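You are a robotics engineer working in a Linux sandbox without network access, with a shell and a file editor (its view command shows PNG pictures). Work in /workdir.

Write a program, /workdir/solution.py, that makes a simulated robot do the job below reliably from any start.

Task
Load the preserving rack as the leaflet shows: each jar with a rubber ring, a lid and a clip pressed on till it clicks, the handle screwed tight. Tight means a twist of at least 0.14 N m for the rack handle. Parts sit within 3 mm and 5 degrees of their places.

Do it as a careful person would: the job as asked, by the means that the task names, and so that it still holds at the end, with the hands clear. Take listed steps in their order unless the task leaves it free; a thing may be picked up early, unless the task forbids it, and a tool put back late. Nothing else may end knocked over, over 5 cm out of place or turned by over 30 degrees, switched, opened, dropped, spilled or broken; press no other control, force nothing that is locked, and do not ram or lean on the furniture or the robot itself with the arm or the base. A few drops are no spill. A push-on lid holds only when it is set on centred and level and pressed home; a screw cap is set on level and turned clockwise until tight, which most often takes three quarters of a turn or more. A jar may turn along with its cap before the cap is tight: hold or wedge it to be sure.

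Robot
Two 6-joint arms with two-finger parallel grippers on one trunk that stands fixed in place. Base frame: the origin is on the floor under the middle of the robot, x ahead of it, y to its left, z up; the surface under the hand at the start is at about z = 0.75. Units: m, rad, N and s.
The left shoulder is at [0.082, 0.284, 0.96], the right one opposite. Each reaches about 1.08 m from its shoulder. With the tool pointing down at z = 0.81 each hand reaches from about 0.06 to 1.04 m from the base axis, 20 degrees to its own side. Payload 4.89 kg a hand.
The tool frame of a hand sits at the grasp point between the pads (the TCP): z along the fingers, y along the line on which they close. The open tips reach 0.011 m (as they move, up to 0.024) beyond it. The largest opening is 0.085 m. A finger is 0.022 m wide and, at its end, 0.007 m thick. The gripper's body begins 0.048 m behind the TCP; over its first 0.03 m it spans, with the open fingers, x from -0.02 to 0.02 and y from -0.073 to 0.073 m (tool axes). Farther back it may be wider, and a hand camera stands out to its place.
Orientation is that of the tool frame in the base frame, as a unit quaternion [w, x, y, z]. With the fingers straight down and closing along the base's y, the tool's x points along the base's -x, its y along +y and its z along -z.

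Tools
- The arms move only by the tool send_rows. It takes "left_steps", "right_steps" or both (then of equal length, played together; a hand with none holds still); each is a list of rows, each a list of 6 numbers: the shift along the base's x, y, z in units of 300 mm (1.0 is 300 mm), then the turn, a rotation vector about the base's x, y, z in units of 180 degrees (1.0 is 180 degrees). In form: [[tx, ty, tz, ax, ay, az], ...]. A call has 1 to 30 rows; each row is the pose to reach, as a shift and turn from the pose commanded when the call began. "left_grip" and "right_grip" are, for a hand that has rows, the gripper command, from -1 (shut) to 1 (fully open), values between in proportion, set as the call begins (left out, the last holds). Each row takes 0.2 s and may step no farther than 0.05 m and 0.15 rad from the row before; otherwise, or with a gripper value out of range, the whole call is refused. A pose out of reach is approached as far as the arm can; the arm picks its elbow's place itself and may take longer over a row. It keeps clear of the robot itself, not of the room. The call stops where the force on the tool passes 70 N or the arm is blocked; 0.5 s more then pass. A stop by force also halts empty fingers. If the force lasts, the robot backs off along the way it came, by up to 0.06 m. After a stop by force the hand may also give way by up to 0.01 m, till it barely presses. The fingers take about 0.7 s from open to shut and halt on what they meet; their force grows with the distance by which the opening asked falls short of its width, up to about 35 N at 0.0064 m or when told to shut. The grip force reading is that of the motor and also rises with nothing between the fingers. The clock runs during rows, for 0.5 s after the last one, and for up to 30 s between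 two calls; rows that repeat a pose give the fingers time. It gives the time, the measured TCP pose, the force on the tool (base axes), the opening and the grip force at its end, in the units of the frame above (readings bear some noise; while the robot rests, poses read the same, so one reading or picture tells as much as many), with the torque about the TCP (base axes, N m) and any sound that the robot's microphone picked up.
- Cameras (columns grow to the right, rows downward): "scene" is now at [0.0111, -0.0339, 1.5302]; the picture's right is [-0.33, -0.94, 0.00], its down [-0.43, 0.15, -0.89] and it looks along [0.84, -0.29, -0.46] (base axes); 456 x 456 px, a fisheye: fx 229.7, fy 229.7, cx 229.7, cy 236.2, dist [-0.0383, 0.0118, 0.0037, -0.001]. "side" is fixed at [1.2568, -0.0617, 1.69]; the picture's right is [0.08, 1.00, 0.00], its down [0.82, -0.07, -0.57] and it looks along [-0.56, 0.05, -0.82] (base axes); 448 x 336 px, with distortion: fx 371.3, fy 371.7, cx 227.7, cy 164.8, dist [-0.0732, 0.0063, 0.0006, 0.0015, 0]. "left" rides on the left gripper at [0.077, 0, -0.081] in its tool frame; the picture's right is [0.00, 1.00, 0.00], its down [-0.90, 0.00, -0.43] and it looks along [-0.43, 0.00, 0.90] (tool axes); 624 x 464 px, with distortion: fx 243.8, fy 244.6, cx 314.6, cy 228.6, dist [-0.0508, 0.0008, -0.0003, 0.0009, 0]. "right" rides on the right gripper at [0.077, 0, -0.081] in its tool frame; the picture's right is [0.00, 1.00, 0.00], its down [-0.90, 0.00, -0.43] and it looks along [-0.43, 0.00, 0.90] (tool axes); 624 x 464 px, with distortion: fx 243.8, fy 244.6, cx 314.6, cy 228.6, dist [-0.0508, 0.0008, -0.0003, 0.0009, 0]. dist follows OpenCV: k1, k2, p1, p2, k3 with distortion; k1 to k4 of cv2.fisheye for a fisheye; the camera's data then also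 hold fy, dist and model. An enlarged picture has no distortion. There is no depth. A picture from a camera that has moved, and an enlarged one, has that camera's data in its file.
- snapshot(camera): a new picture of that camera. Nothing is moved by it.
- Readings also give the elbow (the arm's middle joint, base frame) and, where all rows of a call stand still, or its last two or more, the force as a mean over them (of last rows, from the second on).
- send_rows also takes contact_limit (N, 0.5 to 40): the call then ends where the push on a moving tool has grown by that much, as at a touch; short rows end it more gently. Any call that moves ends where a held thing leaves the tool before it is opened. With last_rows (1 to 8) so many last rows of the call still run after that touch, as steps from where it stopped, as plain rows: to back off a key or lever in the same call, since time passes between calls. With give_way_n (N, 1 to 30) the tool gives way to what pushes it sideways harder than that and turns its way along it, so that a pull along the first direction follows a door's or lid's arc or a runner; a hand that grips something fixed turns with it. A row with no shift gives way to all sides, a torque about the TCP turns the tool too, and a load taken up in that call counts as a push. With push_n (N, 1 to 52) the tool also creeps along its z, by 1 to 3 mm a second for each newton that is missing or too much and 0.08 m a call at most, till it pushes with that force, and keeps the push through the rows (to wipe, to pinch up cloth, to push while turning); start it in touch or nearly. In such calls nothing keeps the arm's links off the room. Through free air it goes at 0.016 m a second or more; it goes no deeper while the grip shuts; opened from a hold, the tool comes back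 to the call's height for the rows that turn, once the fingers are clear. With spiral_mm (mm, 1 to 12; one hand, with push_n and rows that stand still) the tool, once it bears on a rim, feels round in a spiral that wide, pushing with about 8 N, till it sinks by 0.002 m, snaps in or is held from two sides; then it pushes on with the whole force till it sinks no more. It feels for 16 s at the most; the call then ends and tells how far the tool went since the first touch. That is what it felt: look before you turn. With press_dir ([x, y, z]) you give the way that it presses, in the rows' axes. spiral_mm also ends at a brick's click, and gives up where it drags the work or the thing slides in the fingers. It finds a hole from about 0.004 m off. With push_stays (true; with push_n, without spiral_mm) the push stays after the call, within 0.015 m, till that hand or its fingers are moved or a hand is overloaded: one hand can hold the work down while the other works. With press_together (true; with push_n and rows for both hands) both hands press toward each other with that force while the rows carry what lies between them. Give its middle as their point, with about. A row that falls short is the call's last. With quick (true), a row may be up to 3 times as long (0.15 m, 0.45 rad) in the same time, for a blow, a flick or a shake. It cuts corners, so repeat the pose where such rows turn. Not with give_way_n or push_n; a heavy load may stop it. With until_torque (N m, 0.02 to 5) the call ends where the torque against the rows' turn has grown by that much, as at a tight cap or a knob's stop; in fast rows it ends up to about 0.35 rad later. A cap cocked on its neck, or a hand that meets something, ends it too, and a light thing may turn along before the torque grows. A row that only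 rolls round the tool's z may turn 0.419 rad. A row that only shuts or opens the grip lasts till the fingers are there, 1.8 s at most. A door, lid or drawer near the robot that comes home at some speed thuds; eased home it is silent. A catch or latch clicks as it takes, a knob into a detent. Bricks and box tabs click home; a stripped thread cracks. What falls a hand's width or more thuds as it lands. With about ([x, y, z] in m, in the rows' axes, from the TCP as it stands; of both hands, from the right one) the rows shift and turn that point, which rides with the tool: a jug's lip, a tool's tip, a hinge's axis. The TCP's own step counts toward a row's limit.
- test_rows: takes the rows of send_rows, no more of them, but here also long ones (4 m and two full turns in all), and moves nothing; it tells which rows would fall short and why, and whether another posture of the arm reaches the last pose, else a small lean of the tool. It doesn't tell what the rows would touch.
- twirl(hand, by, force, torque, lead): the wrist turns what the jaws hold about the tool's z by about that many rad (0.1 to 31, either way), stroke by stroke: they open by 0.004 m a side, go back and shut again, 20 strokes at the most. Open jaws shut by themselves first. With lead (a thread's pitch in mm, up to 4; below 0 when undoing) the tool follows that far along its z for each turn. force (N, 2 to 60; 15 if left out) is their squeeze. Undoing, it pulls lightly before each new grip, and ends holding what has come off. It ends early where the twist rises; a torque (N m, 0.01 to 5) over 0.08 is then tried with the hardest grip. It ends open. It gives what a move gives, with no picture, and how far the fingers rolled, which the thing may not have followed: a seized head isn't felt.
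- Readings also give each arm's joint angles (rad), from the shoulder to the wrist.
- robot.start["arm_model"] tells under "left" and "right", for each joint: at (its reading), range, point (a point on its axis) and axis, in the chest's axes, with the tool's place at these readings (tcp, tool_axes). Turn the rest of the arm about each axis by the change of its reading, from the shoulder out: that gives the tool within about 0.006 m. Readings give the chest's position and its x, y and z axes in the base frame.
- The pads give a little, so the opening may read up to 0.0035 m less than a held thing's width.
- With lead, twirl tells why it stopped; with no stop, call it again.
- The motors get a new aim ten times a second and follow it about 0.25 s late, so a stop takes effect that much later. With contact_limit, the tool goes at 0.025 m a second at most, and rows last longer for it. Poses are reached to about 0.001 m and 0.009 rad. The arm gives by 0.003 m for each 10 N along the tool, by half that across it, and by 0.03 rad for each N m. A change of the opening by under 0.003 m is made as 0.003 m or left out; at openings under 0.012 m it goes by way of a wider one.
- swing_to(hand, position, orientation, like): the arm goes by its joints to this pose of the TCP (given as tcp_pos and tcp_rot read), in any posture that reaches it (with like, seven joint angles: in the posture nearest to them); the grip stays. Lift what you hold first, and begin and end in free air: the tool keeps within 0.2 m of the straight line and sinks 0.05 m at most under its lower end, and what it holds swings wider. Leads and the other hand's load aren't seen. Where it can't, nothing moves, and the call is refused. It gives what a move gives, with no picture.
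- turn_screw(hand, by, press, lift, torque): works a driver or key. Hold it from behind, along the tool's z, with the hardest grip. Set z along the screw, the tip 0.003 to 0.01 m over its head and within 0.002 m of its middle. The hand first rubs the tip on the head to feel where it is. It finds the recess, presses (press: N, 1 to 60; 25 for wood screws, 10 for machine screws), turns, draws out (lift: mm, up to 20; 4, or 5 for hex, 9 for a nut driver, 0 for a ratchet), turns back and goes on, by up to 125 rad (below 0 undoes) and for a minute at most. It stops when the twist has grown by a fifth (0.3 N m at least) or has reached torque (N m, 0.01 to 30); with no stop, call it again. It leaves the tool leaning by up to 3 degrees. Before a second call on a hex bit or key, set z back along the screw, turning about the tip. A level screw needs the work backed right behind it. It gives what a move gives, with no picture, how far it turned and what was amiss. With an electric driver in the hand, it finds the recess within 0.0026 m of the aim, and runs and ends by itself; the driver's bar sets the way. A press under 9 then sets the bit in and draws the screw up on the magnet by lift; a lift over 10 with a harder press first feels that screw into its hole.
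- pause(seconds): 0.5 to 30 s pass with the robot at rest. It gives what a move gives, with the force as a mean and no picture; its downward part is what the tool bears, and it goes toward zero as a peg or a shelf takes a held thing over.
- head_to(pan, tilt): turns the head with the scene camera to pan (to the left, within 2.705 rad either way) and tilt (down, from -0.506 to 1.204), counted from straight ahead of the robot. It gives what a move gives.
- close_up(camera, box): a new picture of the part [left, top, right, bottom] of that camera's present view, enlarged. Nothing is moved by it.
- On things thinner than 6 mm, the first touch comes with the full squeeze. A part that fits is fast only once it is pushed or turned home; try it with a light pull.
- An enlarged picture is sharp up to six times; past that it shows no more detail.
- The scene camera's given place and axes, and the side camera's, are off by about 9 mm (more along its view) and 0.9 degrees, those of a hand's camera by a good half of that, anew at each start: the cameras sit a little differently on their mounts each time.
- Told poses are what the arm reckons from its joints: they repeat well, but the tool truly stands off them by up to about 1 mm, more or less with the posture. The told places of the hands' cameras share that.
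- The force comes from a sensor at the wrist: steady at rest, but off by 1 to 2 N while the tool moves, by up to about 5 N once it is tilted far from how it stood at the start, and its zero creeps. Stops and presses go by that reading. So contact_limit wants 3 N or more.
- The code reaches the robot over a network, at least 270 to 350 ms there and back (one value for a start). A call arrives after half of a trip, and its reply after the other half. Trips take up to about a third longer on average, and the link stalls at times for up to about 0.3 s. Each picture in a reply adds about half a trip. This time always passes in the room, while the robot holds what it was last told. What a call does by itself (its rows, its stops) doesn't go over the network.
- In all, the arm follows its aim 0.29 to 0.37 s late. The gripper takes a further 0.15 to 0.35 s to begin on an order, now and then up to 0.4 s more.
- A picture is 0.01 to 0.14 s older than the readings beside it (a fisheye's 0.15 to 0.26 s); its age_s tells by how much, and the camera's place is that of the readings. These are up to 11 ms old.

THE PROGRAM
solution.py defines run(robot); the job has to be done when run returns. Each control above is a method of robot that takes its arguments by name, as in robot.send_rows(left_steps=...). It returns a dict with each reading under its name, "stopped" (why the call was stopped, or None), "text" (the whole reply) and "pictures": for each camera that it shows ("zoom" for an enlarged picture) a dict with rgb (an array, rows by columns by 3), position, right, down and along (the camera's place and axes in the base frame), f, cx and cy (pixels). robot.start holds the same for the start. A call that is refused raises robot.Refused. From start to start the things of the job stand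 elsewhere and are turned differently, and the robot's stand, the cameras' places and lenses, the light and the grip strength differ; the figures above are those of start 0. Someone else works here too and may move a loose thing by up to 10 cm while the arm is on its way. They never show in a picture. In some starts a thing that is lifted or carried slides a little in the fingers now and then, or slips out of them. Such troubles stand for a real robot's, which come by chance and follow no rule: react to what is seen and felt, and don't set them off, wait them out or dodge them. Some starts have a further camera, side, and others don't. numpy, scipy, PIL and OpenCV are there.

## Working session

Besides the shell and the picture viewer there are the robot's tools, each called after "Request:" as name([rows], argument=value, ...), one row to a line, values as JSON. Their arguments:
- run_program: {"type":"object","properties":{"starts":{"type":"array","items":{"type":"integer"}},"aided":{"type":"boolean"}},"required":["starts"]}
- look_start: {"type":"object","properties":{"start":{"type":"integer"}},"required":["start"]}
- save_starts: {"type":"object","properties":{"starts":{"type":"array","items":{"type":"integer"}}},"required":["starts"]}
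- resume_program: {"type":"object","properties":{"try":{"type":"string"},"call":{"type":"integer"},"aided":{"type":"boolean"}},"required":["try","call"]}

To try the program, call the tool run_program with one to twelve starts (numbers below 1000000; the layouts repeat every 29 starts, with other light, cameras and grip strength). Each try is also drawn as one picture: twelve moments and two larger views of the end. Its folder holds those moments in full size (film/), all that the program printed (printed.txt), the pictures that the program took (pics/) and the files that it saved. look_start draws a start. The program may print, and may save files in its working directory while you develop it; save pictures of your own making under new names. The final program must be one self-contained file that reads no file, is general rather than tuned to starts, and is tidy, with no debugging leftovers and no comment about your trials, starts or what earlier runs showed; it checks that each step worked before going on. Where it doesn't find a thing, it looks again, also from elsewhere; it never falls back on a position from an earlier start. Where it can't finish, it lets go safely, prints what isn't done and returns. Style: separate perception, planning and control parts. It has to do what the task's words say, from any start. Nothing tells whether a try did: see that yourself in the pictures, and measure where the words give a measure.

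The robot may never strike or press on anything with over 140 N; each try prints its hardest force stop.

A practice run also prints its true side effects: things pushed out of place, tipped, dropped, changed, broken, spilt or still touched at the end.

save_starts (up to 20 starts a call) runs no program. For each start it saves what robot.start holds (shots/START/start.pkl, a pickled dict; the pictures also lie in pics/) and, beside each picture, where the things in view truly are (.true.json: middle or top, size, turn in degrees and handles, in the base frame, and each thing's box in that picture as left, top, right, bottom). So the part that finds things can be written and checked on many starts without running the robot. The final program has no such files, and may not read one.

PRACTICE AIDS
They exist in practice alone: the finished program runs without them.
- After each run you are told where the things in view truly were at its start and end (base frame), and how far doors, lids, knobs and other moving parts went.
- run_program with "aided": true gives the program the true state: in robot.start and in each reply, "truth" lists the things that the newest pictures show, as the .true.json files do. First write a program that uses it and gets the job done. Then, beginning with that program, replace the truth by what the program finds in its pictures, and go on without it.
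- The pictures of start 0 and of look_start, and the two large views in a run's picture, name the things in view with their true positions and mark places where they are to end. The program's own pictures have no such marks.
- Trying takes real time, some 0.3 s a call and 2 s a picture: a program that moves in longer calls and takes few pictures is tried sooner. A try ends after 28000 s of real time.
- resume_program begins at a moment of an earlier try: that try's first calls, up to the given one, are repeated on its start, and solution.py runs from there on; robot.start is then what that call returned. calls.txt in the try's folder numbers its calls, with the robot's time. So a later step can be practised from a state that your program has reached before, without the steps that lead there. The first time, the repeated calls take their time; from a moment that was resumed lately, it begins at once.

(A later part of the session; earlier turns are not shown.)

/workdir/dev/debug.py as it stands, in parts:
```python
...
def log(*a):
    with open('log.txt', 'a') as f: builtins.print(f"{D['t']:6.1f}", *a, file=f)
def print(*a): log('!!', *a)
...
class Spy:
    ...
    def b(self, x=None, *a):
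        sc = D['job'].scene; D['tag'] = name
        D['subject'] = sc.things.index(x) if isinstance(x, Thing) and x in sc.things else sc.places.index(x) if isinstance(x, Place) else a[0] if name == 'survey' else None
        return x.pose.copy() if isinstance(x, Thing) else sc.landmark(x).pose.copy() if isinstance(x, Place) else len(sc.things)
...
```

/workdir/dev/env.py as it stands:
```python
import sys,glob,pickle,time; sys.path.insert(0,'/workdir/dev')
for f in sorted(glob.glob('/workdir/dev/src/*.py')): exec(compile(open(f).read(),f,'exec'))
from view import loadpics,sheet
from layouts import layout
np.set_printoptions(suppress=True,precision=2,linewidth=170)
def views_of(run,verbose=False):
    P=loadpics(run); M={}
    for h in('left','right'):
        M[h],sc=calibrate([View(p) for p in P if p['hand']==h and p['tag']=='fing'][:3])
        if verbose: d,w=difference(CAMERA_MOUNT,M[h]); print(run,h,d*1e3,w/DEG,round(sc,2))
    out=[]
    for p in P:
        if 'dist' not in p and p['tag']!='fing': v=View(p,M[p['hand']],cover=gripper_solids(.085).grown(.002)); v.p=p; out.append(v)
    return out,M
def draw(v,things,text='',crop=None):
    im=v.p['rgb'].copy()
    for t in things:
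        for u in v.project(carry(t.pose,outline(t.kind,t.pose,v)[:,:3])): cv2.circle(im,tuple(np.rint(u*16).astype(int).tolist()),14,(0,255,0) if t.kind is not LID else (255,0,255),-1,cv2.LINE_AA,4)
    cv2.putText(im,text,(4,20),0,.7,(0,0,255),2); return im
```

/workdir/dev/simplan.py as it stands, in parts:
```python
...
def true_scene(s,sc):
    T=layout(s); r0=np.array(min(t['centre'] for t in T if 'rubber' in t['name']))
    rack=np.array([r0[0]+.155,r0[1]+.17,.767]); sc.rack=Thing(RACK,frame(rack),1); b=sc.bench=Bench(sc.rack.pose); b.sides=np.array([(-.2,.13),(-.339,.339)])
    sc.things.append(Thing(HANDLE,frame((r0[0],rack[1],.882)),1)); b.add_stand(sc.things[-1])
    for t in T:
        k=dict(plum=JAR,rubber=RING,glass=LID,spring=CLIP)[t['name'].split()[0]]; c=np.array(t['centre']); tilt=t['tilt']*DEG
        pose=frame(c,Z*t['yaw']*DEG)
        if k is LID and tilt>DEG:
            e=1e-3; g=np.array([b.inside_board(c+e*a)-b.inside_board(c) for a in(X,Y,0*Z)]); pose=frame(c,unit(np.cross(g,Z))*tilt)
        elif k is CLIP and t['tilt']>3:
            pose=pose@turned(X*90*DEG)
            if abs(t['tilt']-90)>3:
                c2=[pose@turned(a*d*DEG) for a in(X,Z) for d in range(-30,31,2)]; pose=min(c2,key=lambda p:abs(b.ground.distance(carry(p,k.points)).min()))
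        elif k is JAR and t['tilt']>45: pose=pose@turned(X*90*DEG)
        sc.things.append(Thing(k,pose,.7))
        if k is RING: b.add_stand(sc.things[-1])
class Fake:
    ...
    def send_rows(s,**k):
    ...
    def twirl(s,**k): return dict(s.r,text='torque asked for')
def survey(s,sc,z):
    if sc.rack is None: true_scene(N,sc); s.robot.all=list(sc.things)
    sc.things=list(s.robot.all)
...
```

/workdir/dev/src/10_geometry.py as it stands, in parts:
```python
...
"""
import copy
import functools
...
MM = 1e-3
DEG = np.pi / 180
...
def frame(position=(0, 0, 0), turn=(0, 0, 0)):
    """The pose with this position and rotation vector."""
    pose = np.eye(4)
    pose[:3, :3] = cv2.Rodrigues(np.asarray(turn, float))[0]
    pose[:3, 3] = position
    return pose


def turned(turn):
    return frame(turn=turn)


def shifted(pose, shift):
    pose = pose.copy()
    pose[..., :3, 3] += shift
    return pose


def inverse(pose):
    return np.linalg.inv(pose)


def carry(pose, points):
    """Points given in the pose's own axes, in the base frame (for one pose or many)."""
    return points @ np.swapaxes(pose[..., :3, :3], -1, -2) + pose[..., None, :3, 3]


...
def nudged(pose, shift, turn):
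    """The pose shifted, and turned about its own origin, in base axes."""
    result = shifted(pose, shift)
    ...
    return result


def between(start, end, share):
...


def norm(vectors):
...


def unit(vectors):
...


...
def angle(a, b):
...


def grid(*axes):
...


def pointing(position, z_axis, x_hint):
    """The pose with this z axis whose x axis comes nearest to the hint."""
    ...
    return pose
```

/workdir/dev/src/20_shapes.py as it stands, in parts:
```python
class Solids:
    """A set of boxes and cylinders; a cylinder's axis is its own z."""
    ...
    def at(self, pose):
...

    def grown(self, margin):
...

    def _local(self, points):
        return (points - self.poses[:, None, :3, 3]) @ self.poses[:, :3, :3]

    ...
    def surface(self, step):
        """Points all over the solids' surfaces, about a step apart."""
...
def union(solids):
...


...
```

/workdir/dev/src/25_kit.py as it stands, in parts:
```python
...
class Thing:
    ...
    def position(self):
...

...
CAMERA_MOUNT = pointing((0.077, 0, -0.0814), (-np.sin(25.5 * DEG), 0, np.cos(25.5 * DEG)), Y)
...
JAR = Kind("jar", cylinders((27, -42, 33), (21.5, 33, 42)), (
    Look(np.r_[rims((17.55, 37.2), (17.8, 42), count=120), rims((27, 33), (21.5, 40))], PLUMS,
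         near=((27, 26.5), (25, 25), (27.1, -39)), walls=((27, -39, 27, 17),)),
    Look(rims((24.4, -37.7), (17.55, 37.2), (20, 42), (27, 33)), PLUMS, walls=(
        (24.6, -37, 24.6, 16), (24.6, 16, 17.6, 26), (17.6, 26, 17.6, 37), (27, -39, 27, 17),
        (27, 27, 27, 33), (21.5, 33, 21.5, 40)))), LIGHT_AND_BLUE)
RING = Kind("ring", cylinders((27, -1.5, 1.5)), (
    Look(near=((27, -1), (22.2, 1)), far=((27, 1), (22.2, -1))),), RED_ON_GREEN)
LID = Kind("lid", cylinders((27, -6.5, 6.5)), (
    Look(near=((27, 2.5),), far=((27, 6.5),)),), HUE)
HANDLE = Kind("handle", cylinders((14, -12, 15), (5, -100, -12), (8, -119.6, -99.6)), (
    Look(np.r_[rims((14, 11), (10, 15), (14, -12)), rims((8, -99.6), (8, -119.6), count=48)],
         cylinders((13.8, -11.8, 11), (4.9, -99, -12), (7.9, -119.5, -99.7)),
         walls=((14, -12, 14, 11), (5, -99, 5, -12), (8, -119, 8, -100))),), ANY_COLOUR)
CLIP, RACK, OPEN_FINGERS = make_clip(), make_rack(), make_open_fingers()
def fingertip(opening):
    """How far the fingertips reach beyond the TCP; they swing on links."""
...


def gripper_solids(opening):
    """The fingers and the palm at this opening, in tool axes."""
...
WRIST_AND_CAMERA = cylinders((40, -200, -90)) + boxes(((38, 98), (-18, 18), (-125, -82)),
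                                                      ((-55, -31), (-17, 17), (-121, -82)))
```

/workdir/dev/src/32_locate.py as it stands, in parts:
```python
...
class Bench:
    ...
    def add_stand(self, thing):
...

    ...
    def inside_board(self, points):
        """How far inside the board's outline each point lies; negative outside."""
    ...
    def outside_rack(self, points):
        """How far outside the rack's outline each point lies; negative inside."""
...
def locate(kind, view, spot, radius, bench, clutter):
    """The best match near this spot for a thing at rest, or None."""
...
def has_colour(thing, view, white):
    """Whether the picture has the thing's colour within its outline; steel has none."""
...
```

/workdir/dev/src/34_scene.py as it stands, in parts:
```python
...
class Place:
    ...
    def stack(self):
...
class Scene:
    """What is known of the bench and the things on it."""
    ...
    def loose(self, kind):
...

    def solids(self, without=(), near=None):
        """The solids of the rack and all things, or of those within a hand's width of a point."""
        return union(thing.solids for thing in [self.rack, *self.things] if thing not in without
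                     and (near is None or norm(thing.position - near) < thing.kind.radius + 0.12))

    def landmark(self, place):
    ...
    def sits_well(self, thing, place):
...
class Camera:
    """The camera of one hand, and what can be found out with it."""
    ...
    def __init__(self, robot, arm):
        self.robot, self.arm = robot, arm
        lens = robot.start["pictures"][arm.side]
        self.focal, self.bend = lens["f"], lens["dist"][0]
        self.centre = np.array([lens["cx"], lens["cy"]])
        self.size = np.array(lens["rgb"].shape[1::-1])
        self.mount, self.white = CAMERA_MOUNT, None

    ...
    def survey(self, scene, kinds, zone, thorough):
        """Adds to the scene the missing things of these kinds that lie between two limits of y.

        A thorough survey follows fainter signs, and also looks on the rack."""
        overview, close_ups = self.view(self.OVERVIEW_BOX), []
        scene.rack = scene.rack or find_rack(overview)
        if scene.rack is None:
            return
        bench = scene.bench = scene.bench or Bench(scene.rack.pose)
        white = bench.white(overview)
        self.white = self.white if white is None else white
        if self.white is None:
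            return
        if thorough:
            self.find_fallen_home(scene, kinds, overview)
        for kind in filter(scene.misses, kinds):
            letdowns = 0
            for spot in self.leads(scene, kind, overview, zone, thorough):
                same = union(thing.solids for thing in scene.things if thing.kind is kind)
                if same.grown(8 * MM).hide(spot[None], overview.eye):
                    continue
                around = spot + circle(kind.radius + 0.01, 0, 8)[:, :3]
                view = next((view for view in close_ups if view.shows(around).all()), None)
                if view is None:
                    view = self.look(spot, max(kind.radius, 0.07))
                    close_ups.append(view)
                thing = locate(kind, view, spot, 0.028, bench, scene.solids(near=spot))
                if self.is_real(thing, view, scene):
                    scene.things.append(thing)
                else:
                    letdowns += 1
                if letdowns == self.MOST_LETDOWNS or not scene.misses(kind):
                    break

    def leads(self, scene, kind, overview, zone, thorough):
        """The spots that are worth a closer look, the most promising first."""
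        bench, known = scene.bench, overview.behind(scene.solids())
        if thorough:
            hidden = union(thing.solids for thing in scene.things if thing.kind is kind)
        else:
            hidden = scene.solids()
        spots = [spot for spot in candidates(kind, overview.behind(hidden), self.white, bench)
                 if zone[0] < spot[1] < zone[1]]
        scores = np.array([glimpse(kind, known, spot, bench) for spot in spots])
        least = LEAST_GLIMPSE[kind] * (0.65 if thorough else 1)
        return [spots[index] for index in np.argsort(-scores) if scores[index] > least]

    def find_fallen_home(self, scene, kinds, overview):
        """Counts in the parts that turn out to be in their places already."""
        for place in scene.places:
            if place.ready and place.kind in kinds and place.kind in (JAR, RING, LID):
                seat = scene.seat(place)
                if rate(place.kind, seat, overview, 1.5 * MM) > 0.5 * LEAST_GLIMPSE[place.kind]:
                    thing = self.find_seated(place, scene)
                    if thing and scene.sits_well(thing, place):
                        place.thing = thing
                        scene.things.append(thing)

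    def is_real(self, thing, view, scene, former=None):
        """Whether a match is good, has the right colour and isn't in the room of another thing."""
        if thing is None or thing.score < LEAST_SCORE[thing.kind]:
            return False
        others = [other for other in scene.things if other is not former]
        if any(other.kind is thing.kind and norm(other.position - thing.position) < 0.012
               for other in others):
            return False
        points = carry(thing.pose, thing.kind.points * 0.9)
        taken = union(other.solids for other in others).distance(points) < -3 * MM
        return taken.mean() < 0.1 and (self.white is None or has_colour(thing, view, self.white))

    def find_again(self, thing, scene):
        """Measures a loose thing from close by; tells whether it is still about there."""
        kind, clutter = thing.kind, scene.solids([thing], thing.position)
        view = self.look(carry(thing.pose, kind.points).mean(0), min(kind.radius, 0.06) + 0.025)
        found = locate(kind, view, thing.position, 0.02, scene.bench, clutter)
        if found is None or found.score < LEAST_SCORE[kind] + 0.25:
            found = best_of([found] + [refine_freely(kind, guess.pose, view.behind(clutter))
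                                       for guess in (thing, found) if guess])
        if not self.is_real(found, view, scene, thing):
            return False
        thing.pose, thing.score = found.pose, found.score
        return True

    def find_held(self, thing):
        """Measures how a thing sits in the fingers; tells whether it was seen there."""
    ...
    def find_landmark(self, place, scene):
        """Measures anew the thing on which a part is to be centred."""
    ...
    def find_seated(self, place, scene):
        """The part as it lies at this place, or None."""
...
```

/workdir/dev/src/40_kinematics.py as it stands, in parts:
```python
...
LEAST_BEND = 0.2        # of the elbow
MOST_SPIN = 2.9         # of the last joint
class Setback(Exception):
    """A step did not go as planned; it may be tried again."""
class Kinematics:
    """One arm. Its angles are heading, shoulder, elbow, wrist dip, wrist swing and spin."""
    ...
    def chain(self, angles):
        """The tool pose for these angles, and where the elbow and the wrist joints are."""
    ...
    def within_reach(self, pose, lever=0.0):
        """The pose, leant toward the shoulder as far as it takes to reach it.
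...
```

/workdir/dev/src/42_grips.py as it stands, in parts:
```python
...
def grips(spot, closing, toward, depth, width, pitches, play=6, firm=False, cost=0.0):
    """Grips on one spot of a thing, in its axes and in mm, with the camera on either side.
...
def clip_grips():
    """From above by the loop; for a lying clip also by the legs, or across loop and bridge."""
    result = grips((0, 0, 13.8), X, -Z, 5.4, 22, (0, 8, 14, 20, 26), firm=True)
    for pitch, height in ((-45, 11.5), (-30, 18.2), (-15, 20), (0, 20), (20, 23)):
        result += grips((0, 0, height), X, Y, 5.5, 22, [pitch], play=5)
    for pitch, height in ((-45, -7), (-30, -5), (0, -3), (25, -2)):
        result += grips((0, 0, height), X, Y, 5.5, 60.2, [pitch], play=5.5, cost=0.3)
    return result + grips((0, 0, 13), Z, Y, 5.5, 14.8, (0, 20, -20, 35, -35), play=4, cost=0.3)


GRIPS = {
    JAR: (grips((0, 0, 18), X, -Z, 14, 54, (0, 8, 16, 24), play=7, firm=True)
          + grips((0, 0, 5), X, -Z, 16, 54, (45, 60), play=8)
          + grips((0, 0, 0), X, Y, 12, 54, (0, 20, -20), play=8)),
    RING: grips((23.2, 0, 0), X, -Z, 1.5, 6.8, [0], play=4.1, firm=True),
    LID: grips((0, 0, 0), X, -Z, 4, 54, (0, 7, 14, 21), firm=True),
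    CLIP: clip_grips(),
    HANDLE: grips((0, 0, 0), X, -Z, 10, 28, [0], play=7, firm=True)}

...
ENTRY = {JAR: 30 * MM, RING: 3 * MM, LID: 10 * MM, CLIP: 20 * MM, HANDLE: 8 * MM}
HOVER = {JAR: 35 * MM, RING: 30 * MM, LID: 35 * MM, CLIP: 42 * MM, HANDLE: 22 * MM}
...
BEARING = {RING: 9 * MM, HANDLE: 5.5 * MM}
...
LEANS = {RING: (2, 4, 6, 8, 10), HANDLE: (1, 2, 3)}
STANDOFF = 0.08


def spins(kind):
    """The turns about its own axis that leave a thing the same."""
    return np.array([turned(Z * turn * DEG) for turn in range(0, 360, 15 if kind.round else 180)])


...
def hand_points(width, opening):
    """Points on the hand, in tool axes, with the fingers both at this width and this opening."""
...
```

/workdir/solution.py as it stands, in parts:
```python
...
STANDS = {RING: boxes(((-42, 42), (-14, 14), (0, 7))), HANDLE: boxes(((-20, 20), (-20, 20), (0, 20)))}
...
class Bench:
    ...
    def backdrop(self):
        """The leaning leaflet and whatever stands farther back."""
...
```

```bash
cd /workdir/dev; python3 - <<'E'
s=open('src/34_scene.py').read()
def rep(a,b):
    global s
    assert a in s,a
    s=s.replace(a,b)
rep("self.mount, self.white = CAMERA_MOUNT, None","self.mount, self.white = CAMERA_MOUNT, np.log(np.full(3, 210))")
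rep("""        self.white = self.white if white is None else white
        if self.white is None:
            return
""","""        self.white = self.white if white is None else white
""")
rep("taken.mean() < 0.1 and (self.white is None or has_colour(thing, view, self.white))","taken.mean() < 0.1 and has_colour(thing, view, self.white)")
rep("""                thing = locate(kind, view, spot, 0.028, bench, scene.solids(near=spot))
                if self.is_real(thing, view, scene):
                    scene.things.append(thing)
""","""                thing = locate(kind, view, spot, 0.028, bench, scene.clutter(spot))
                if self.is_real(thing, view, scene):
                    scene.add(thing)
""")
rep("""        kind, clutter = thing.kind, scene.solids([thing], thing.position)""","""        kind, clutter = thing.kind, scene.clutter(thing.position, [thing])""")
rep('''    def solids(self, without=(), near=None):
        """The solids of the rack and all things, or of those within a hand's width of a point."""
        return union(thing.solids for thing in [self.rack, *self.things] if thing not in without
                     and (near is None or norm(thing.position - near) < thing.kind.radius + 0.12))
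''','''    def add(self, thing):
        """Takes note of a thing, and of the stand that it is on before the work has begun."""
        self.things.append(thing)
        if thing.kind in STANDS and not any(place.thing for place in self.places):
            self.bench.add_stand(thing)

    def solids(self, without=()):
        return union(thing.solids for thing in [self.rack, *self.things] if thing not in without)

    def clutter(self, point, without=()):
        """Whatever stands on the bench near this point."""
        return (self.solids(without) + self.bench.stands).near(point, 0.12)
''')
rep("""            hidden = scene.solids()
""","""            hidden = scene.solids() + (bench.stands if kind is CLIP else Solids())
""")
rep("""                        place.thing = thing
                        scene.things.append(thing)""","""                        place.thing = thing
                        scene.add(thing)""")
open('src/34_scene.py','w').write(s)
s=open('src/20_shapes.py').read()
rep('''    def _local(self''','''    def near(self, point, distance):
        keep = norm(self.poses[:, :3, 3] - point) < distance + norm(self.halves)
        return Solids(self.poses[keep], self.halves[keep], self.round[keep])

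    def _local(self''')
open('src/20_shapes.py','w').write(s)
s=open('src/42_grips.py').read()
rep("(0, 20, -20, 35, -35), play=4, cost=0.3)","(0, 20, -20, 35, -35, 50, -50),\n                          play=4, cost=0.3)")
rep("""    LID: grips((0, 0, 0), X, -Z, 4, 54, (0, 7, 14, 21), firm=True),""","""    LID: (grips((0, 0, 0), X, -Z, 4, 54, [0], firm=True)
          + grips((0, 3, 0), X, -Z, 4, 54, (7, 14, 21), firm=True)
          + grips((0, 6, 0), X, -Z, 4, 54, (30, 40))),""")
rep("""    HANDLE: grips((0, 0, 0), X, -Z, 10, 28, [0], play=7, firm=True)}""","""    HANDLE: (grips((0, 0, 0), X, -Z, 10, 28, [0], play=7, firm=True)
             + grips((0, 0, -4), X, -Z, 11, 28, (30, 45, 60), play=7)
             + grips((0, 0, 0), X, Y, 11, 28, (0, 20, -20), play=7))}""")
rep('''STANDOFF = 0.08
''','''# How far above its goal a thing may come to a stop and still count as set down.
SLACK = {JAR: 8 * MM, RING: 4 * MM, LID: 3.5 * MM, CLIP: 6 * MM, HANDLE: 3.5 * MM}
STANDOFF = 0.08
''')
open('src/42_grips.py','w').write(s)
E
cat > src/44_planner.py <<'E'


@dataclass(eq=False)
class Goal:
    """Where a thing may be put: in a place of the rack, or aside to be taken anew."""
    poses: np.ndarray
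    costs: np.ndarray
    place: Place = None


@dataclass(eq=False)
class Move:
    """Taking a thing with one arm and putting it somewhere."""
    arm: "Arm"
    thing: Thing
    grip: Grip
    tool: np.ndarray                # the pose in which it is taken
    goal: Goal
    cost: float


class Planner:
    """Chooses arms, grips and routes that are within reach and clear of everything."""

    STAND_ASIDE, LAY_ASIDE = 4, 18  # what it costs to put a thing aside first

    def __init__(self, scene, arms):
        self.scene, self.arms = scene, arms
        self.whim = 0.0             # grows with setbacks, so that other ways get their turn
        self.random = np.random.default_rng(0)

    def surroundings(self, without):
        bench = self.scene.bench
        return self.scene.solids(without) + bench.backdrop + bench.stands

    def goal_at(self, place):
        kind = place.kind
        seat = shifted(self.scene.seat(place), BEARING.get(kind, 0) * Z)
        foot = frame(kind.points[:, 2].min() * Z)
        poses, costs = [seat], [0]
        for lean, arm in itertools.product(LEANS.get(kind, ()), self.arms):
            axis = unit(np.cross(seat[:3, 3] - arm.kinematics.base, Z))
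            poses.append(nudged(seat @ foot, 0 * Z, axis * lean * DEG) @ inverse(foot))
            costs.append(0.5 * lean)
        turns = spins(kind)
        poses = (np.array(poses)[:, None] @ turns).reshape(-1, 4, 4)
        return Goal(poses, np.repeat(costs, len(turns)), place)

    def goal_aside(self, thing, lying):
        """On open level ground that both arms reach with ease: upright, or top to the robot."""
        bench, obstacles = self.scene.bench, self.surroundings([thing])
        spots = grid(np.arange(0.48, 0.8, 0.02), np.arange(-0.3, 0.31, 0.02), [0])
        inside = bench.inside_board(spots)
        spots[:, 2] = np.where(inside > 0, bench.board_top, bench.table_top)
        room = np.minimum(obstacles.distance(spots + 0.01 * Z, 0.12),
                          obstacles.distance(spots + 0.07 * Z, 0.16) / 1.3)
        merit = np.minimum(room, np.abs(inside) * 1.6) - 0.15 * norm(spots[:, :2] - (0.6, 0))
        merit += self.whim * 0.005 * self.random.random(len(spots))
        postures = [turned(X * turn * DEG) for turn in ((90, -90) if lying else (0,))]
        poses = (spins(JAR)[:, None] @ postures).reshape(-1, 4, 4)
        rise = -carry(poses[0], thing.kind.points)[:, 2].min()
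        costs = self.LAY_ASIDE + 2 * poses[:, 0, 2] if lying else np.full(len(poses), self.STAND_ASIDE)
        return Goal(shifted(poses, spots[merit.argmax()] + rise * Z), costs)

    def goals(self, thing, place):
        yield self.goal_at(place)
        yield self.goal_aside(thing, lying=False)
        if thing.kind in (JAR, CLIP, HANDLE) and thing.tilt > 45 * DEG:
            yield self.goal_aside(thing, lying=True)

    def best_tool(self, arm, grip, tools, costs, entries, obstacles, ground, bound=np.inf):
        """The cheapest of these tool poses that is feasible and costs less than the bound.

        `entries` are the shifts from which the hand comes in straight. Returns cost and pose."""
        angles = arm.kinematics.angles(np.stack([tools, shifted(tools, entries)]))
        bend, spin = angles[..., 2].min(0), angles[0, :, 5]
        tilt = angle(tools[:, :3, 2], -Z)
        sight = angle(tools[:, :3, :3] @ CAMERA_MOUNT[:3, 2], -Z)
        turn = Rotation.from_matrix(tools[:, :3, :3] @ arm.pose[:3, :3].T).magnitude()
        costs = (costs + (tilt / (30 * DEG)) ** 2 + np.maximum(sight / (20 * DEG) - 1.5, 0) ** 2
                 + 2 * np.maximum(0.55 - bend, 0) + np.maximum(np.abs(spin) - 2.2, 0)
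                 + 0.1 * np.abs(spin - arm.angles[5]) + 0.3 * np.minimum(turn / (12 * DEG), 1)
                 + self.whim * self.random.random(len(tools)))
        feasible = (bend >= LEAST_BEND) & (np.abs(spin) < MOST_SPIN) & (tilt < 65 * DEG)
        points, best = hand_points(grip.width, grip.opening), None
        for index in np.flatnonzero(feasible)[np.argsort(costs[feasible])]:
            if costs[index] >= bound:
                break
            hand = carry(tools[index], points)
            if ground.distance(hand, 5 * MM).min() < 0.7 * MM:
                continue
            room = obstacles.distance(hand, 10 * MM).min()
            cost = costs[index] + 5 * (1 - room / (10 * MM)) ** 2
            if room > 0.7 * MM and cost < bound:
                bound, best = cost, (cost, tools[index])
        return best

    def taking(self, arm, thing, grip, bound):
        """The best pose in which to take a thing with this grip.

        Where need be, the grip is shallower, or the hand leans toward the shoulder."""
        kind, bench, pose = thing.kind, self.scene.bench, thing.pose
        if kind.round:
            level = np.cross(Z, pose[:3, 2]) if thing.tilt > 5 * DEG else bench.origin[:3, 0]
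            pose = pointing(thing.position, pose[:3, 2], level)
        tools = pose @ spins(kind) @ grip.pose
        costs = np.full(len(tools), grip.cost)
        ground, obstacles = bench.ground, self.surroundings([thing])
        if kind is RING:
            ground, obstacles = Solids(), self.scene.solids([thing]) + bench.backdrop
            costs += 2 * np.abs(np.sin(2 * angle(tools[:, :3, 1], bench.origin[:3, 0])))
        else:
            backs = np.array([0, 1.5, 3, 4.5])
            tools = np.concatenate([tools @ frame(-back * MM * Z) for back in backs])
            costs = (costs + 0.15 * backs[:, None] ** 2).ravel()
        if norm(thing.position - arm.kinematics.base) > 0.85:
            tips = frame(fingertip(grip.width) * Z)
            axis, leans = unit(np.cross(thing.position - arm.kinematics.base, Z)), np.arange(4) * 5
            leant = np.tile(tools @ tips, (len(leans), 1, 1, 1))
            for poses, lean in zip(leant, leans):
                poses[:, :3, :3] = turned(axis * lean * DEG)[:3, :3] @ poses[:, :3, :3]
            tools, costs = leant.reshape(-1, 4, 4) @ inverse(tips), (costs + leans[:, None]).ravel()
        entries = -ENTRY[kind] * tools[:, :3, 2]
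        return self.best_tool(arm, grip, tools, costs, entries, obstacles, ground, bound)

    def putting(self, arm, thing, grip, goal, bound=np.inf):
        """The best pose in which to let go of a thing that is held with this grip."""
        if goal.place and not grip.firm:
            return None
        obstacles = self.surroundings([thing, *(goal.place.stack if goal.place else [])])
        ground = self.scene.bench.ground
        if thing is arm.thing or thing.kind is RING:
            ground = ground.grown(-5 * MM)
        return self.best_tool(arm, grip, goal.poses @ grip.pose, goal.costs, ENTRY[thing.kind] * Z,
                              obstacles, ground, bound)

    def next_move(self, things, place):
        """The best first move toward bringing one of these things to the place.

        What has come to lie on the rack is in the way, and goes first."""
        best, bound = None, np.inf
        for thing in things:
            ways = itertools.product(self.goals(thing, place), self.arms, GRIPS[thing.kind])
            for goal, arm, grip in ways:
                extra = norm(thing.position - arm.pose[:3, 3]) - thing.score
                extra -= 50 * (self.scene.bench.outside_rack(thing.position) < 0)
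                if goal.costs.min() + extra >= bound or goal.place and not grip.firm:
                    continue
                take = self.taking(arm, thing, grip, bound - extra - goal.costs.min())
                put = take and self.putting(arm, thing, grip, goal, bound - extra - take[0])
                if put:
                    bound = extra + take[0] + put[0]
                    best = Move(arm, thing, grip, take[1], goal, bound)
        return best

    @staticmethod
    def next_probe(misses):
        """Where the stud most likely is, from the aim, after missing it at these offsets."""
        offsets = grid(*[np.arange(-5, 5.1, 0.2) * MM] * 2, [0])
        belief = (1 + (norm(offsets) / (1.6 * MM)) ** 2) ** -2
        for miss in misses:
            belief *= 1 - 0.7 * np.exp(-(norm(offsets[:, :2] - miss[:2]) / (0.85 * MM)) ** 2)
        return offsets[belief.argmax()]

    @staticmethod
    def line(arm, pose, direction, distances):
        """Poses along a straight line; where it leaves the arm's reach, the hand leans."""
        lever = arm.held_points()[:, 2].max(initial=0)
        return [arm.kinematics.within_reach(shifted(pose, direction * distance), lever)
                for distance in distances]

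    def route(self, arm, target):
        """Up, across by the joints as low as is safe, and down to the target."""
        points = np.r_[gripper_solids(arm.opening).surface(12 * MM),
                       WRIST_AND_CAMERA.surface(20 * MM), arm.held_points()[::3]]
        ends, bench, obstacles = (arm.pose, target), self.scene.bench, Solids()
        if bench:
            far = norm(target[:2, 3] - arm.pose[:2, 3]) > 0.08
            headroom = far * (0.03 if arm.thing else 0.08)
            obstacles = (self.scene.solids([arm.thing]) + bench.stands
                         + bench.backdrop.grown(-6 * MM) + bench.ground.at(frame(headroom * Z)))
        for level in min(end[2, 3] for end in ends) + np.arange(0, 0.3, 0.01):
            up, down = (self.line(arm, end, Z, np.linspace(0, max(level - end[2, 3], 0), 12))
                        for end in ends)
            angles = arm.kinematics.angles(np.array([up[-1], down[-1]]))
            across = arm.kinematics.chain(np.linspace(*angles, 60))[0]
            if all(obstacles.distance(carry(pose, points), 0.02).min() > 0.014
                   for pose in across[::3]):
                return [*up, *across, *down[::-1]]
        raise Setback("there is no clear way")
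E
cat > src/50_arm.py <<'E'


# ======================================================================================
# Control
# ======================================================================================
WIDEST = 0.085
GIVE = 0.3 * MM         # how far the arm gives for each newton along the tool
TOUCH = 4               # N


class Arm:
    """One arm with its gripper, as of its last reply, and what it holds."""

    def __init__(self, robot, side):
        self.robot, self.side, self.reply = robot, side, robot.start
        shoulder = np.add(robot.start["arm_model"][side]["point"][0], robot.start["chest position"])
        self.kinematics = Kinematics(shoulder)
        self.camera = Camera(robot, self)
        self.thing, self.grip = None, None
        self.free_force = self.force    # what the wrist read when it last touched nothing
        self.clicked = False            # whether a click was heard since then

    @property
    def pose(self):
        quaternion = np.roll(self.reply[f"{self.side}_tcp_rot"], -1)
        return frame(self.reply[f"{self.side}_tcp_pos"], Rotation.from_quat(quaternion).as_rotvec())

    @property
    def angles(self):
        return self.kinematics.angles(self.pose)

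    @property
    def opening(self):
        return float(self.reply[f"{self.side}_gripper_width"])

    @property
    def force(self):
        return np.array(self.reply[f"{self.side}_wrist_force"], float)

    def held_points(self):
        """Points on the thing in the hand, in tool axes."""
        if self.thing is None:
            return np.zeros((0, 3))
        return carry(inverse(self.grip.pose), self.thing.kind.points)

    def holds(self, width):
        return abs(self.opening - width) < min(0.4 * width, 6 * MM)

    def is_near(self, pose, distance, turn):
        shift, rotation = difference(self.pose, pose)
        return norm(shift) < distance and norm(rotation) < turn

    def send(self, poses, opening=None, **options):
        """One call with a row for each pose; returns why it was stopped, if it was."""
        here = self.pose
        rows = [np.r_[shift / 0.3, turn / np.pi].tolist()
                for shift, turn in (difference(here, pose) for pose in poses)]
        if opening is not None:
            options[f"{self.side}_grip"] = float(np.clip(2 * opening / WIDEST - 1, -1, 1))
        try:
            self.reply = self.robot.send_rows(**{f"{self.side}_steps": rows}, **options)
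        except self.robot.Refused as refusal:
            raise Setback(f"a move was refused: {refusal}") from refusal
        self.clicked |= any(line.startswith("heard") and ("snap" in line or "click" in line)
                            for line in self.reply["text"].splitlines())
        if self.thing:
            self.thing.pose = self.pose @ inverse(self.grip.pose)
            if opening is None and not self.holds(self.grip.width):
                raise Setback(f"the {self.thing.kind.name} slipped out of the fingers")
        return self.reply["stopped"]

    def follow(self, path, pace=1.0, opening=None):
        """Goes along a path through free air and comes to rest at its end."""
        path = [self.pose, *path]
        steps = [max(norm(shift) / 0.04, norm(turn) / 0.115) / pace
                 for shift, turn in map(difference, path, path[1:])]
        marks = np.r_[0, np.cumsum(steps)]
        even = np.linspace(0, marks[-1], int(marks[-1]) + 2)[1:]
        poses = [between(path[int(share)], path[int(np.ceil(share))], share % 1)
                 for share in np.interp(even, marks, np.arange(len(path)))]
        while poses:
            rows = list(itertools.takewhile(lambda pose: self.is_near(pose, 1, 2), poses[:28]))
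            poses = poses[len(rows):]
            if self.send(rows + rows[-1:], opening) or not self.is_near(rows[-1], 0.015, 6 * DEG):
                raise Setback(f"the {self.side} arm was stopped on its way")
        self.free_force, self.clicked = self.force, False

    def feel_along(self, poses):
        """Goes through these poses till it touches something; tells whether it did."""
        stopped = self.send(poses, contact_limit=TOUCH)
        return bool(stopped) or norm(self.force - self.free_force) > TOUCH

    def ease_off(self, away):
        """Backs off in this direction till the hand barely presses."""
        for _ in range(4):
            push = (self.force - self.free_force) @ away
            if push < 2:
                return
            self.send([shifted(self.pose, away * (push - 1) * GIVE * 0.85)] * 2)

    def set_opening(self, opening):
        for _ in range(3):
            if abs(self.opening - opening) < 1.5 * MM:
                return
            self.send([self.pose], opening)
        if abs(self.opening - opening) > 3.5 * MM:
            raise Setback(f"the {self.side} fingers don't open")

    def take_hold(self, thing, grip):
        """Shuts the fingers on a thing; tells whether it is between them.

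        The pads turn a thing that lies askew between them."""
        self.send([self.pose], 0)
        self.send([self.pose] * 2)
        if not self.holds(grip.width):
            return False
        found = inverse(thing.pose) @ self.pose
        meant = min(spins(thing.kind, 1) @ grip.pose, key=lambda pose: norm(difference(pose, found)[1]))
        askew = np.cross(found[:3, 1], meant[:3, 1])
        self.thing, self.grip = thing, replace(grip, pose=nudged(found, 0 * Z, askew))
        return True

    def let_go(self, opening):
        self.thing, self.grip = None, None
        self.set_opening(opening)

    def press_till_click(self):
        """Presses down harder and harder, then eases off; tells whether a click was heard."""
        for force in (15, 24, 32, 41, 50):
            if not self.clicked:
                self.send([self.pose] * 7, push_n=force, press_dir=[0, 0, -1])
        self.ease_off(Z)
        return self.clicked

    def screw_till_tight(self, torque):
        """Turns what is between the fingers clockwise; tells whether it took this torque."""
        self.thing, self.grip = None, None
        for _ in range(5):
            self.reply = self.robot.twirl(hand=self.side, by=14, force=30, torque=torque, lead=1.25)
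            if "torque asked for" in self.reply["text"]:
                return True
        return False
E
sed -i 's/^def spins(kind):/def spins(kind, step=15):/; s/range(0, 360, 15 if kind.round else 180)/range(0, 360, step if kind.round else 180)/' src/42_grips.py
cat > src/60_job.py <<'E'


# ======================================================================================
# The task
# ======================================================================================
PARKING = {"left": pointing((0.42, 0.5, 0.98), -Z, -X),
           "right": pointing((0.42, -0.6, 0.98), -Z, -X)}
# For each look over the bench: the arm, where its camera is, which way it faces, its zone of y.
LOOKOUTS = (("right", (0.72, -0.02, 1.23), -Y, (-0.29, 0.08)),
            ("right", (0.72, -0.34, 1.23), -Y, (-1.0, -0.25)),
            ("left", (0.72, 0.11, 1.23), Y, (0.04, 1.0)))
SIDESTEPS = (0, 0, 0), (-0.11, 0.02, 0), (0.06, -0.02, -0.03)
TIGHT = 0.2             # N m, with a margin over what is asked
MOST_SETBACKS = 8       # for one part
MOST_MOVES = 14
MOST_PROBES = 60


class Job:
    """Brings the parts to their places in the leaflet's order."""

    def __init__(self, robot):
        self.arms = {side: Arm(robot, side) for side in PARKING}
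        self.scene = Scene()
        self.planner = Planner(self.scene, list(self.arms.values()))
        self.lost = None            # the thing that was last lost from sight
        self.searches = 0           # for the present part

    def do(self):
        for arm in self.arms.values():
            self.calibrate(arm)
        for place in self.scene.places:
            if place.ready:
                self.fill(place)

    def fill(self, place):
        """Brings a part to its place, by way of a spot aside if need be, and tries again."""
        setbacks = self.searches = self.planner.whim = 0
        for _ in range(MOST_MOVES):
            try:
                if self.lost or not self.scene.loose(place.kind):
                    self.search(place.kind)
                if place.ready:
                    move = self.aim(place)
                    self.take(move)
                    self.put(move.arm, move.goal)
            except Setback as setback:
                print(f"{place.name}: {setback}")
                self.planner.whim, setbacks = 0.5 * setbacks, setbacks + 1
                self.empty_hands()
            if place.thing or setbacks == MOST_SETBACKS:
                return

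    def finish(self):
        for arm in self.arms.values():
            with contextlib.suppress(Setback):
                self.park(arm)
        missing = [place.name for place in self.scene.places if not place.thing]
        print("Not done: " + ", ".join(missing) if missing else "The rack is loaded.")

    # ---- getting about

    def park(self, arm):
        if not arm.is_near(PARKING[arm.side], 0.02, np.pi):
            arm.follow(self.planner.route(arm, PARKING[arm.side]))

    def bring(self, arm, pose, opening=None):
        """Takes one hand to a pose, with the other one out of the way."""
        for other in self.arms.values():
            if other is not arm:
                self.park(other)
        if arm.is_near(pose, 0.012, 12 * DEG):
            arm.follow([pose], 0.5, opening)
        else:
            arm.follow(self.planner.route(arm, pose), 0.8 if arm.thing else 1.0, opening)

    def feel_way(self, arm, tool, away, length, beyond):
        """Comes in along a line till it touches or is a little beyond the pose, and eases off.

        Returns how far short of the pose it ends."""
        distances = np.r_[np.arange(length, 9 * MM, -6 * MM)[1:], np.linspace(7 * MM, -beyond, 7)]
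        if arm.feel_along(self.planner.line(arm, tool, away, distances)):
            arm.ease_off(away)
        return (arm.pose[:3, 3] - tool[:3, 3]) @ away

    def back_away(self, arm, away, length):
        arm.follow(self.planner.line(arm, arm.pose, away, np.linspace(0, length, 9)[1:]), 0.35)

    # ---- looking

    def calibrate(self, arm):
        for turn in (0, 40, -40, 80):
            pose = nudged(PARKING[arm.side], 0 * Z, Z * turn * DEG)
            with contextlib.suppress(Setback):
                arm.follow(self.planner.route(arm, pose), opening=WIDEST)
                if arm.camera.calibrate():
                    return

    def forget(self, thing):
        if thing in self.scene.things:
            self.scene.things.remove(thing)
        self.lost = thing

    def search(self, kind):
        """Looks for missing things: where one was last seen, then all over the bench.

        Each further search is more thorough and made from a little elsewhere."""
        scene, lost, self.lost = self.scene, self.lost, None
        kinds = [kind] if scene.things else [JAR, HANDLE, RING, LID, CLIP]
        sidestep = SIDESTEPS[self.searches % len(SIDESTEPS)]
        lookouts = [(side, np.add(eye, sidestep), *rest) for side, eye, *rest in LOOKOUTS]
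        if lost:
            x, y = np.clip(lost.position[:2], (0.55, -0.5), (0.95, 0.35))
            lookouts.insert(0, ("left" if y > 0 else "right", (x - 0.07, y, 1.15), X, (-1, 1)))
        thorough, self.searches = bool(scene.things) or self.searches > 0, self.searches + 1
        for side, eye, facing, zone in lookouts:
            if any(map(scene.misses, kinds)):
                arm, tool = self.arms[side], pointing(eye, -Z, -facing) @ frame(-CAMERA_MOUNT[:3, 3])
                self.bring(arm, arm.kinematics.within_reach(tool), WIDEST)
                arm.camera.survey(scene, kinds, zone, thorough)
        if scene.rack is None:
            raise Setback("the rack is not in sight")

    def aim(self, place):
        """Chooses a thing, goes to look at it closely and settles how to take it."""
        things = self.scene.loose(place.kind)
        for looks in range(4):
            move = self.planner.next_move(things, place)
            if move is None:
                for thing in things:
                    self.forget(thing)
                raise Setback(f"no {place.kind.name} is in sight and within reach")
            if looks == 3 or looks and move.arm.is_near(self.standoff(move), 0.02, 25 * DEG):
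                return move
            self.bring(move.arm, self.standoff(move), max(move.grip.opening, 0.07))
            if not move.arm.camera.find_again(move.thing, self.scene):
                self.forget(move.thing)
                raise Setback(f"the {place.kind.name} is no longer where it was")
            things = [move.thing]

    def standoff(self, move):
        return self.planner.line(move.arm, move.tool, -move.tool[:3, 2], [STANDOFF])[0]

    # ---- handling

    def take(self, move):
        arm, thing, away = move.arm, move.thing, -move.tool[:3, 2]
        self.bring(arm, self.standoff(move), move.grip.opening)
        arm.set_opening(move.grip.opening)
        short = self.feel_way(arm, move.tool, away, STANDOFF, 3 * MM * (thing.kind is RING))
        if short > 4 * MM:
            self.back_away(arm, away, STANDOFF - short)
            raise Setback(f"the fingers met something on the way to the {thing.kind.name}")
        if not arm.take_hold(thing, move.grip):
            arm.let_go(max(move.grip.opening, min(arm.opening + 8 * MM, WIDEST)))
            self.back_away(arm, away, STANDOFF)
            raise Setback(f"the fingers did not get hold of the {thing.kind.name}")
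        self.back_away(arm, Z, 0.035)

    def line_up(self, arm, goal):
        """Carries the held thing over its goal, measures both, and returns the pose to go to."""
        for looks in range(4):
            found = self.planner.putting(arm, arm.thing, arm.grip, goal)
            if found is None:
                raise Setback(f"the {arm.thing.kind.name} can't be put there as it is held")
            hover = self.planner.line(arm, found[1], Z, [HOVER[arm.thing.kind]])[0]
            settled = looks == 3 or looks and arm.is_near(hover, 6 * MM, 7 * DEG)
            self.bring(arm, hover)
            if settled:
                return found[1]
            if arm.camera.find_held(arm.thing):
                arm.grip = replace(arm.grip, pose=inverse(arm.thing.pose) @ arm.pose)
            if goal.place and arm.camera.find_landmark(goal.place, self.scene):
                goal = self.planner.goal_at(goal.place)

    def lower(self, arm, goal):
        """Sets the held thing down on its goal, lightly."""
        kind = arm.thing.kind
        for _ in range(3):
            tool = self.line_up(arm, goal)
            short = self.feel_way(arm, tool, Z, HOVER[kind], 5 * MM)
            if kind is HANDLE and goal.place and SLACK[kind] < short < 11 * MM:
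                short = self.feel_for_stud(arm, tool, short)
            if short < (SLACK[kind] if goal.place else 8 * MM):
                return
            self.back_away(arm, Z, HOVER[kind] - short)
        raise Setback(f"the {kind.name} does not go down")

    def feel_for_stud(self, arm, tool, top):
        """Hops the handle's socket about on the stud's top till it goes over it."""
        misses = []
        for _ in range(MOST_PROBES):
            misses.append(arm.pose[:3, 3] - tool[:3, 3])
            aim = shifted(tool, self.planner.next_probe(misses))
            hop = [shifted(arm.pose, 2 * MM * Z)]
            heights = np.r_[top + 2 * MM, np.arange(top + 2 * MM, -4 * MM, -2 * MM)]
            arm.feel_along(hop + self.planner.line(arm, aim, Z, heights))
            arm.ease_off(Z)
            short = arm.pose[2, 3] - tool[2, 3]
            if short < top - 3.5 * MM:
                break
        return short

    def put(self, arm, goal):
        thing, opening, place = arm.thing, arm.grip.opening, goal.place
        self.lower(arm, goal)
        if place and place.kind is CLIP and not arm.press_till_click():
            self.back_away(arm, Z, HOVER[CLIP])
            raise Setback("the clip did not click")
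        fast = place and (place.kind is CLIP or place.kind is HANDLE and arm.screw_till_tight(TIGHT))
        arm.let_go(opening)
        if fast:
            place.thing = thing
        self.back_away(arm, -arm.pose[:3, 2], STANDOFF)
        if place:
            self.check(arm, thing, place)

    def check(self, arm, thing, place):
        """Looks at a part that was put in its place, and counts it in only if it sits well."""
        arm.set_opening(WIDEST)
        found = arm.camera.find_seated(place, self.scene)
        if found is None:
            self.forget(thing)
            raise Setback("it is not to be seen in its place")
        thing.pose, thing.score = found.pose, found.score
        if not self.scene.sits_well(thing, place):
            raise Setback("it does not sit well")
        place.thing = thing

    def empty_hands(self):
        """Puts aside what is still in a hand, and takes note of what has slipped out."""
        for arm in self.arms.values():
            thing = arm.thing
            if thing and arm.holds(arm.grip.width):
                with contextlib.suppress(Setback):
                    self.put(arm, self.planner.goal_aside(thing, thing.tilt > 45 * DEG))
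            if arm.thing:
                self.forget(thing)
                with contextlib.suppress(Setback):
                    arm.let_go(arm.grip.opening)


def run(robot):
    job = Job(robot)
    job.do()
    job.finish()
E
sed -i 's/^import copy/import contextlib\nimport copy/' src/10_geometry.py
python3 - <<'E'
s=open('/workdir/dev/simplan.py').read()
s=s.replace("; b.sides=np.array([(-.2,.13),(-.339,.339)])","").replace("def survey(s,sc,z):","def survey(s,sc,*z):")
open('/workdir/dev/simplan.py','w').write(s)
E
export OMP_NUM_THREADS=1;  timeout 570 python3 simplan.py 4 21 24 3 5 2>&1 | grep -v 'is loaded' | sed -E 's/ [JRLH][lr][0-9]t0>0//g' | cut -c1-330
```

```text
clip 1: the clip did not click
clip 1: the clip did not click
clip 1: the clip did not click
clip 1: the clip did not click
clip 1: the clip did not click
clip 1: the clip did not click
clip 1: the clip did not click
clip 1: the clip did not click
clip 2: the clip did not click
clip 2: the clip did not click
clip 2: the clip did not click
clip 2: the clip did not click
clip 2: the clip did not click
clip 2: the clip did not click
clip 2: the clip did not click
clip 2: the clip did not click
clip 3: the clip did not click
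clip 3: the clip did not click
clip 3: the clip did not click
clip 3: the clip did not click
clip 3: the clip did not click
clip 3: the clip did not click
clip 3: the clip did not click
clip 3: the clip did not click
clip 4: the clip did not click
clip 4: the clip did not click
clip 4: the clip did not click
clip 4: the clip did not click
clip 4: the clip did not click
clip 4: the clip did not click
clip 4: the clip did not click
clip 4: the clip did not click
Not done: clip 1, clip 2, clip 3, clip 4
4 Jr4t16>16 Jr6t24>24 Jl5t16>16 Jl10t30>A60 Rr1t0>4 Lr5t9>14 Lr3t7>7 Lr3t7>7 Lr3t7>7 Cl6t20>20>A20 Cl6t20>20>A20 Cr5t14>14>A14 Cr5t14>14>A14 Cr5t14>14>A14 Cr6t20>20>A20 Cr4t14>14>A14 Cr5t14>14>A14 Cr3t8>8>A8 Cr3t8>8>A8 Cr3t8>8>A8 Cr3t8>8>A8 Cr3t8>8>A8 Cr3t8>8>A8 Cr3t8>8>A8 Cr5t14>14>A14 Cr3t8>8>A8 Cr3t8>8>A8 Cr0t0>0>A0 Cr0t0>0>A
clip 1: the clip did not click
clip 1: the clip did not click
clip 1: the clip did not click
clip 1: the clip did not click
clip 1: the clip did not click
clip 1: the clip did not click
clip 1: the clip did not click
clip 1: the clip did not click
clip 2: the clip did not click
clip 2: the clip did not click
clip 2: the clip did not click
clip 2: the clip did not click
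clip 2: the clip did not click
clip 2: the clip did not click
clip 2: the clip did not click
clip 2: the clip did not click
clip 3: the clip did not click
clip 3: the clip did not click
clip 3: the clip did not click
clip 3: the clip did not click
clip 3: the clip did not click
clip 3: the clip did not click
clip 3: the clip did not click
clip 3: the clip did not click
clip 4: the clip did not click
clip 4: the clip did not click
clip 4: the clip did not click
clip 4: the clip did not click
clip 4: the clip did not click
clip 4: the clip did not click
clip 4: the clip did not click
clip 4: the clip did not click
Not done: clip 1, clip 2, clip 3, clip 4
21 Jr4t16>16 Jr3t8>8 Jl5t16>16 Rr1t0>4 Lr4t14>14 Lr4t14>14 Lr10t17>A40 Cl12t30>A60 Cr5t14>14>A14 Cr5t14>14>A14 Cr5t14>14>A14 Cr5t14>14>A14 Cr5t14>14>A14 Cr6t20>20>A20 Cr8t26>26>A26 Cl8t26>26>A26 Cr3t8>8>A8 Cr3t8>8>A8 Cr3t8>8>A8 Cr3t8>8>A8 Cr3t8>8>A8 Cr3t8>8>A8 Cr3t8>8>A8 Cr3t8>8>A8 Cr3t8>8>A8 Cr3t8>8>A8 Cr1t0>0>A0 Cr3t8>8>A8 Cl3
clip 1: the clip did not click
clip 1: the clip did not click
clip 1: the clip did not click
clip 1: the clip did not click
clip 1: the clip did not click
clip 1: the clip did not click
clip 1: the clip did not click
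clip 1: the clip did not click
clip 2: the clip did not click
clip 2: the clip did not click
clip 2: the clip did not click
clip 2: the clip did not click
clip 2: the clip did not click
clip 2: the clip did not click
clip 2: the clip did not click
clip 2: the clip did not click
clip 3: the clip did not click
clip 3: the clip did not click
clip 3: the clip did not click
clip 3: the clip did not click
clip 3: the clip did not click
clip 3: the clip did not click
clip 3: the clip did not click
clip 3: the clip did not click
clip 4: the clip did not click
clip 4: the clip did not click
clip 4: the clip did not click
clip 4: the clip did not click
clip 4: the clip did not click
clip 4: the clip did not click
clip 4: the clip did not click
clip 4: the clip did not click
Not done: clip 1, clip 2, clip 3, clip 4
24 Jr3t8>8 Jr3t8>8 Jr3t8>8 Jl5t16>16 Lr5t3>14 Lr3t7>7 Lr3t7>7 Lr3t16>7 Cl12t30>A60 Cr3t8>8>A8 Cr3t8>8>A8 Cr3t8>8>A8 Cr3t8>8>A8 Cr3t8>8>A8 Cr3t8>8>A8 Cr3t8>8>A8 Cr7t20>20>A20 Cr3t8>8>A8 Cr3t8>8>A8 Cr3t8>8>A8 Cr3t8>8>A8 Cr0t0>0>A0 Cr3t8>8>A8 Cr5t14>14>A14 Cr3t8>8>A8 Cr3t8>8>A8 Cr3t8>8>A8 Cr1t0>0>A0 Cr3t8>8>A8 Cr0t0>0>A0 Cr0t0>0>A0
clip 1: the clip did not click
clip 1: the clip did not click
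clip 1: the clip did not click
clip 1: the clip did not click
clip 1: the clip did not click
clip 1: the clip did not click
clip 1: the clip did not click
clip 1: the clip did not click
clip 2: the clip did not click
clip 2: the clip did not click
clip 2: the clip did not click
clip 2: the clip did not click
clip 2: the clip did not click
clip 2: the clip did not click
clip 2: the clip did not click
clip 2: the clip did not click
clip 3: the clip did not click
clip 3: the clip did not click
clip 3: the clip did not click
clip 3: the clip did not click
clip 3: the clip did not click
clip 3: the clip did not click
clip 3: the clip did not click
clip 3: the clip did not click
clip 4: the clip did not click
clip 4: the clip did not click
clip 4: the clip did not click
clip 4: the clip did not click
clip 4: the clip did not click
clip 4: the clip did not click
clip 4: the clip did not click
clip 4: the clip did not click
Not done: clip 1, clip 2, clip 3, clip 4
3 Jl3t8>8 Lr3t7>7 Lr3t7>7 Lr3t10>7 Cl9t64>26>A26 Cr3t8>8>A8 Cr3t8>8>A8 Cr3t8>8>A8 Cr2t8>8>A8 Cr3t8>8>A8 Cr3t8>8>A8 Cr3t8>8>A8 Cr3t8>8>A8 Cr3t8>8>A8 Cr3t8>8>A8 Cr0t0>0>A0 Cr0t0>0>A0 Cr0t0>0>A0 Cr1t0>0>A0 Cr5t14>14>A14 Cr0t0>0>A0 Cr1t0>0>A0 Cr1t0>0>A0 Cr0t0>0>A0 Cr0t0>0>A0 Cr0t0>0>A0 Cr1t0>0>A0 Cl0t0>0>A0 Cl3t8>8>A8 Cl3t8>8>A8 Cl3
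clip 1: the clip did not click
clip 1: the clip did not click
clip 1: the clip did not click
clip 1: the clip did not click
clip 1: the clip did not click
clip 1: the clip did not click
clip 1: the clip did not click
clip 1: the clip did not click
clip 2: the clip did not click
clip 2: the clip did not click
clip 2: the clip did not click
clip 2: the clip did not click
clip 2: the clip did not click
clip 2: the clip did not click
clip 2: the clip did not click
clip 2: the clip did not click
clip 3: the clip did not click
clip 3: the clip did not click
clip 3: the clip did not click
clip 3: the clip did not click
clip 3: the clip did not click
clip 3: the clip did not click
clip 3: the clip did not click
clip 3: the clip did not click
clip 4: the clip did not click
clip 4: the clip did not click
clip 4: the clip did not click
clip 4: the clip did not click
clip 4: the clip did not click
clip 4: the clip did not click
clip 4: the clip did not click
clip 4: the clip did not click
Not done: clip 1, clip 2, clip 3, clip 4
5 Jl5t16>16 Jr3t8>8 Jl4t16>16 Rl0t0>6 Rr1t0>2 Lr7t3>21 Lr3t7>7 Lr3t7>7 Lr3t18>7 Cl5t14>14>A14 Cl5t14>14>A14 Cl5t14>14>A14 Cl5t14>14>A14 Cl5t14>14>A14 Cl4t14>14>A14 Cl5t14>14>A14 Cl6t20>20>A20 Cr3t8>8>A8 Cr3t8>8>A8 Cr3t8>8>A8 Cr5t14>14>A14 Cr3t8>8>A8 Cr5t14>14>A14 Cr3t8>8>A8 Cr5t14>14>A14 Cr3t8>8>A8 Cr3t8>8>A8 Cr3t8>8>A8 Cl1t0>0>
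```

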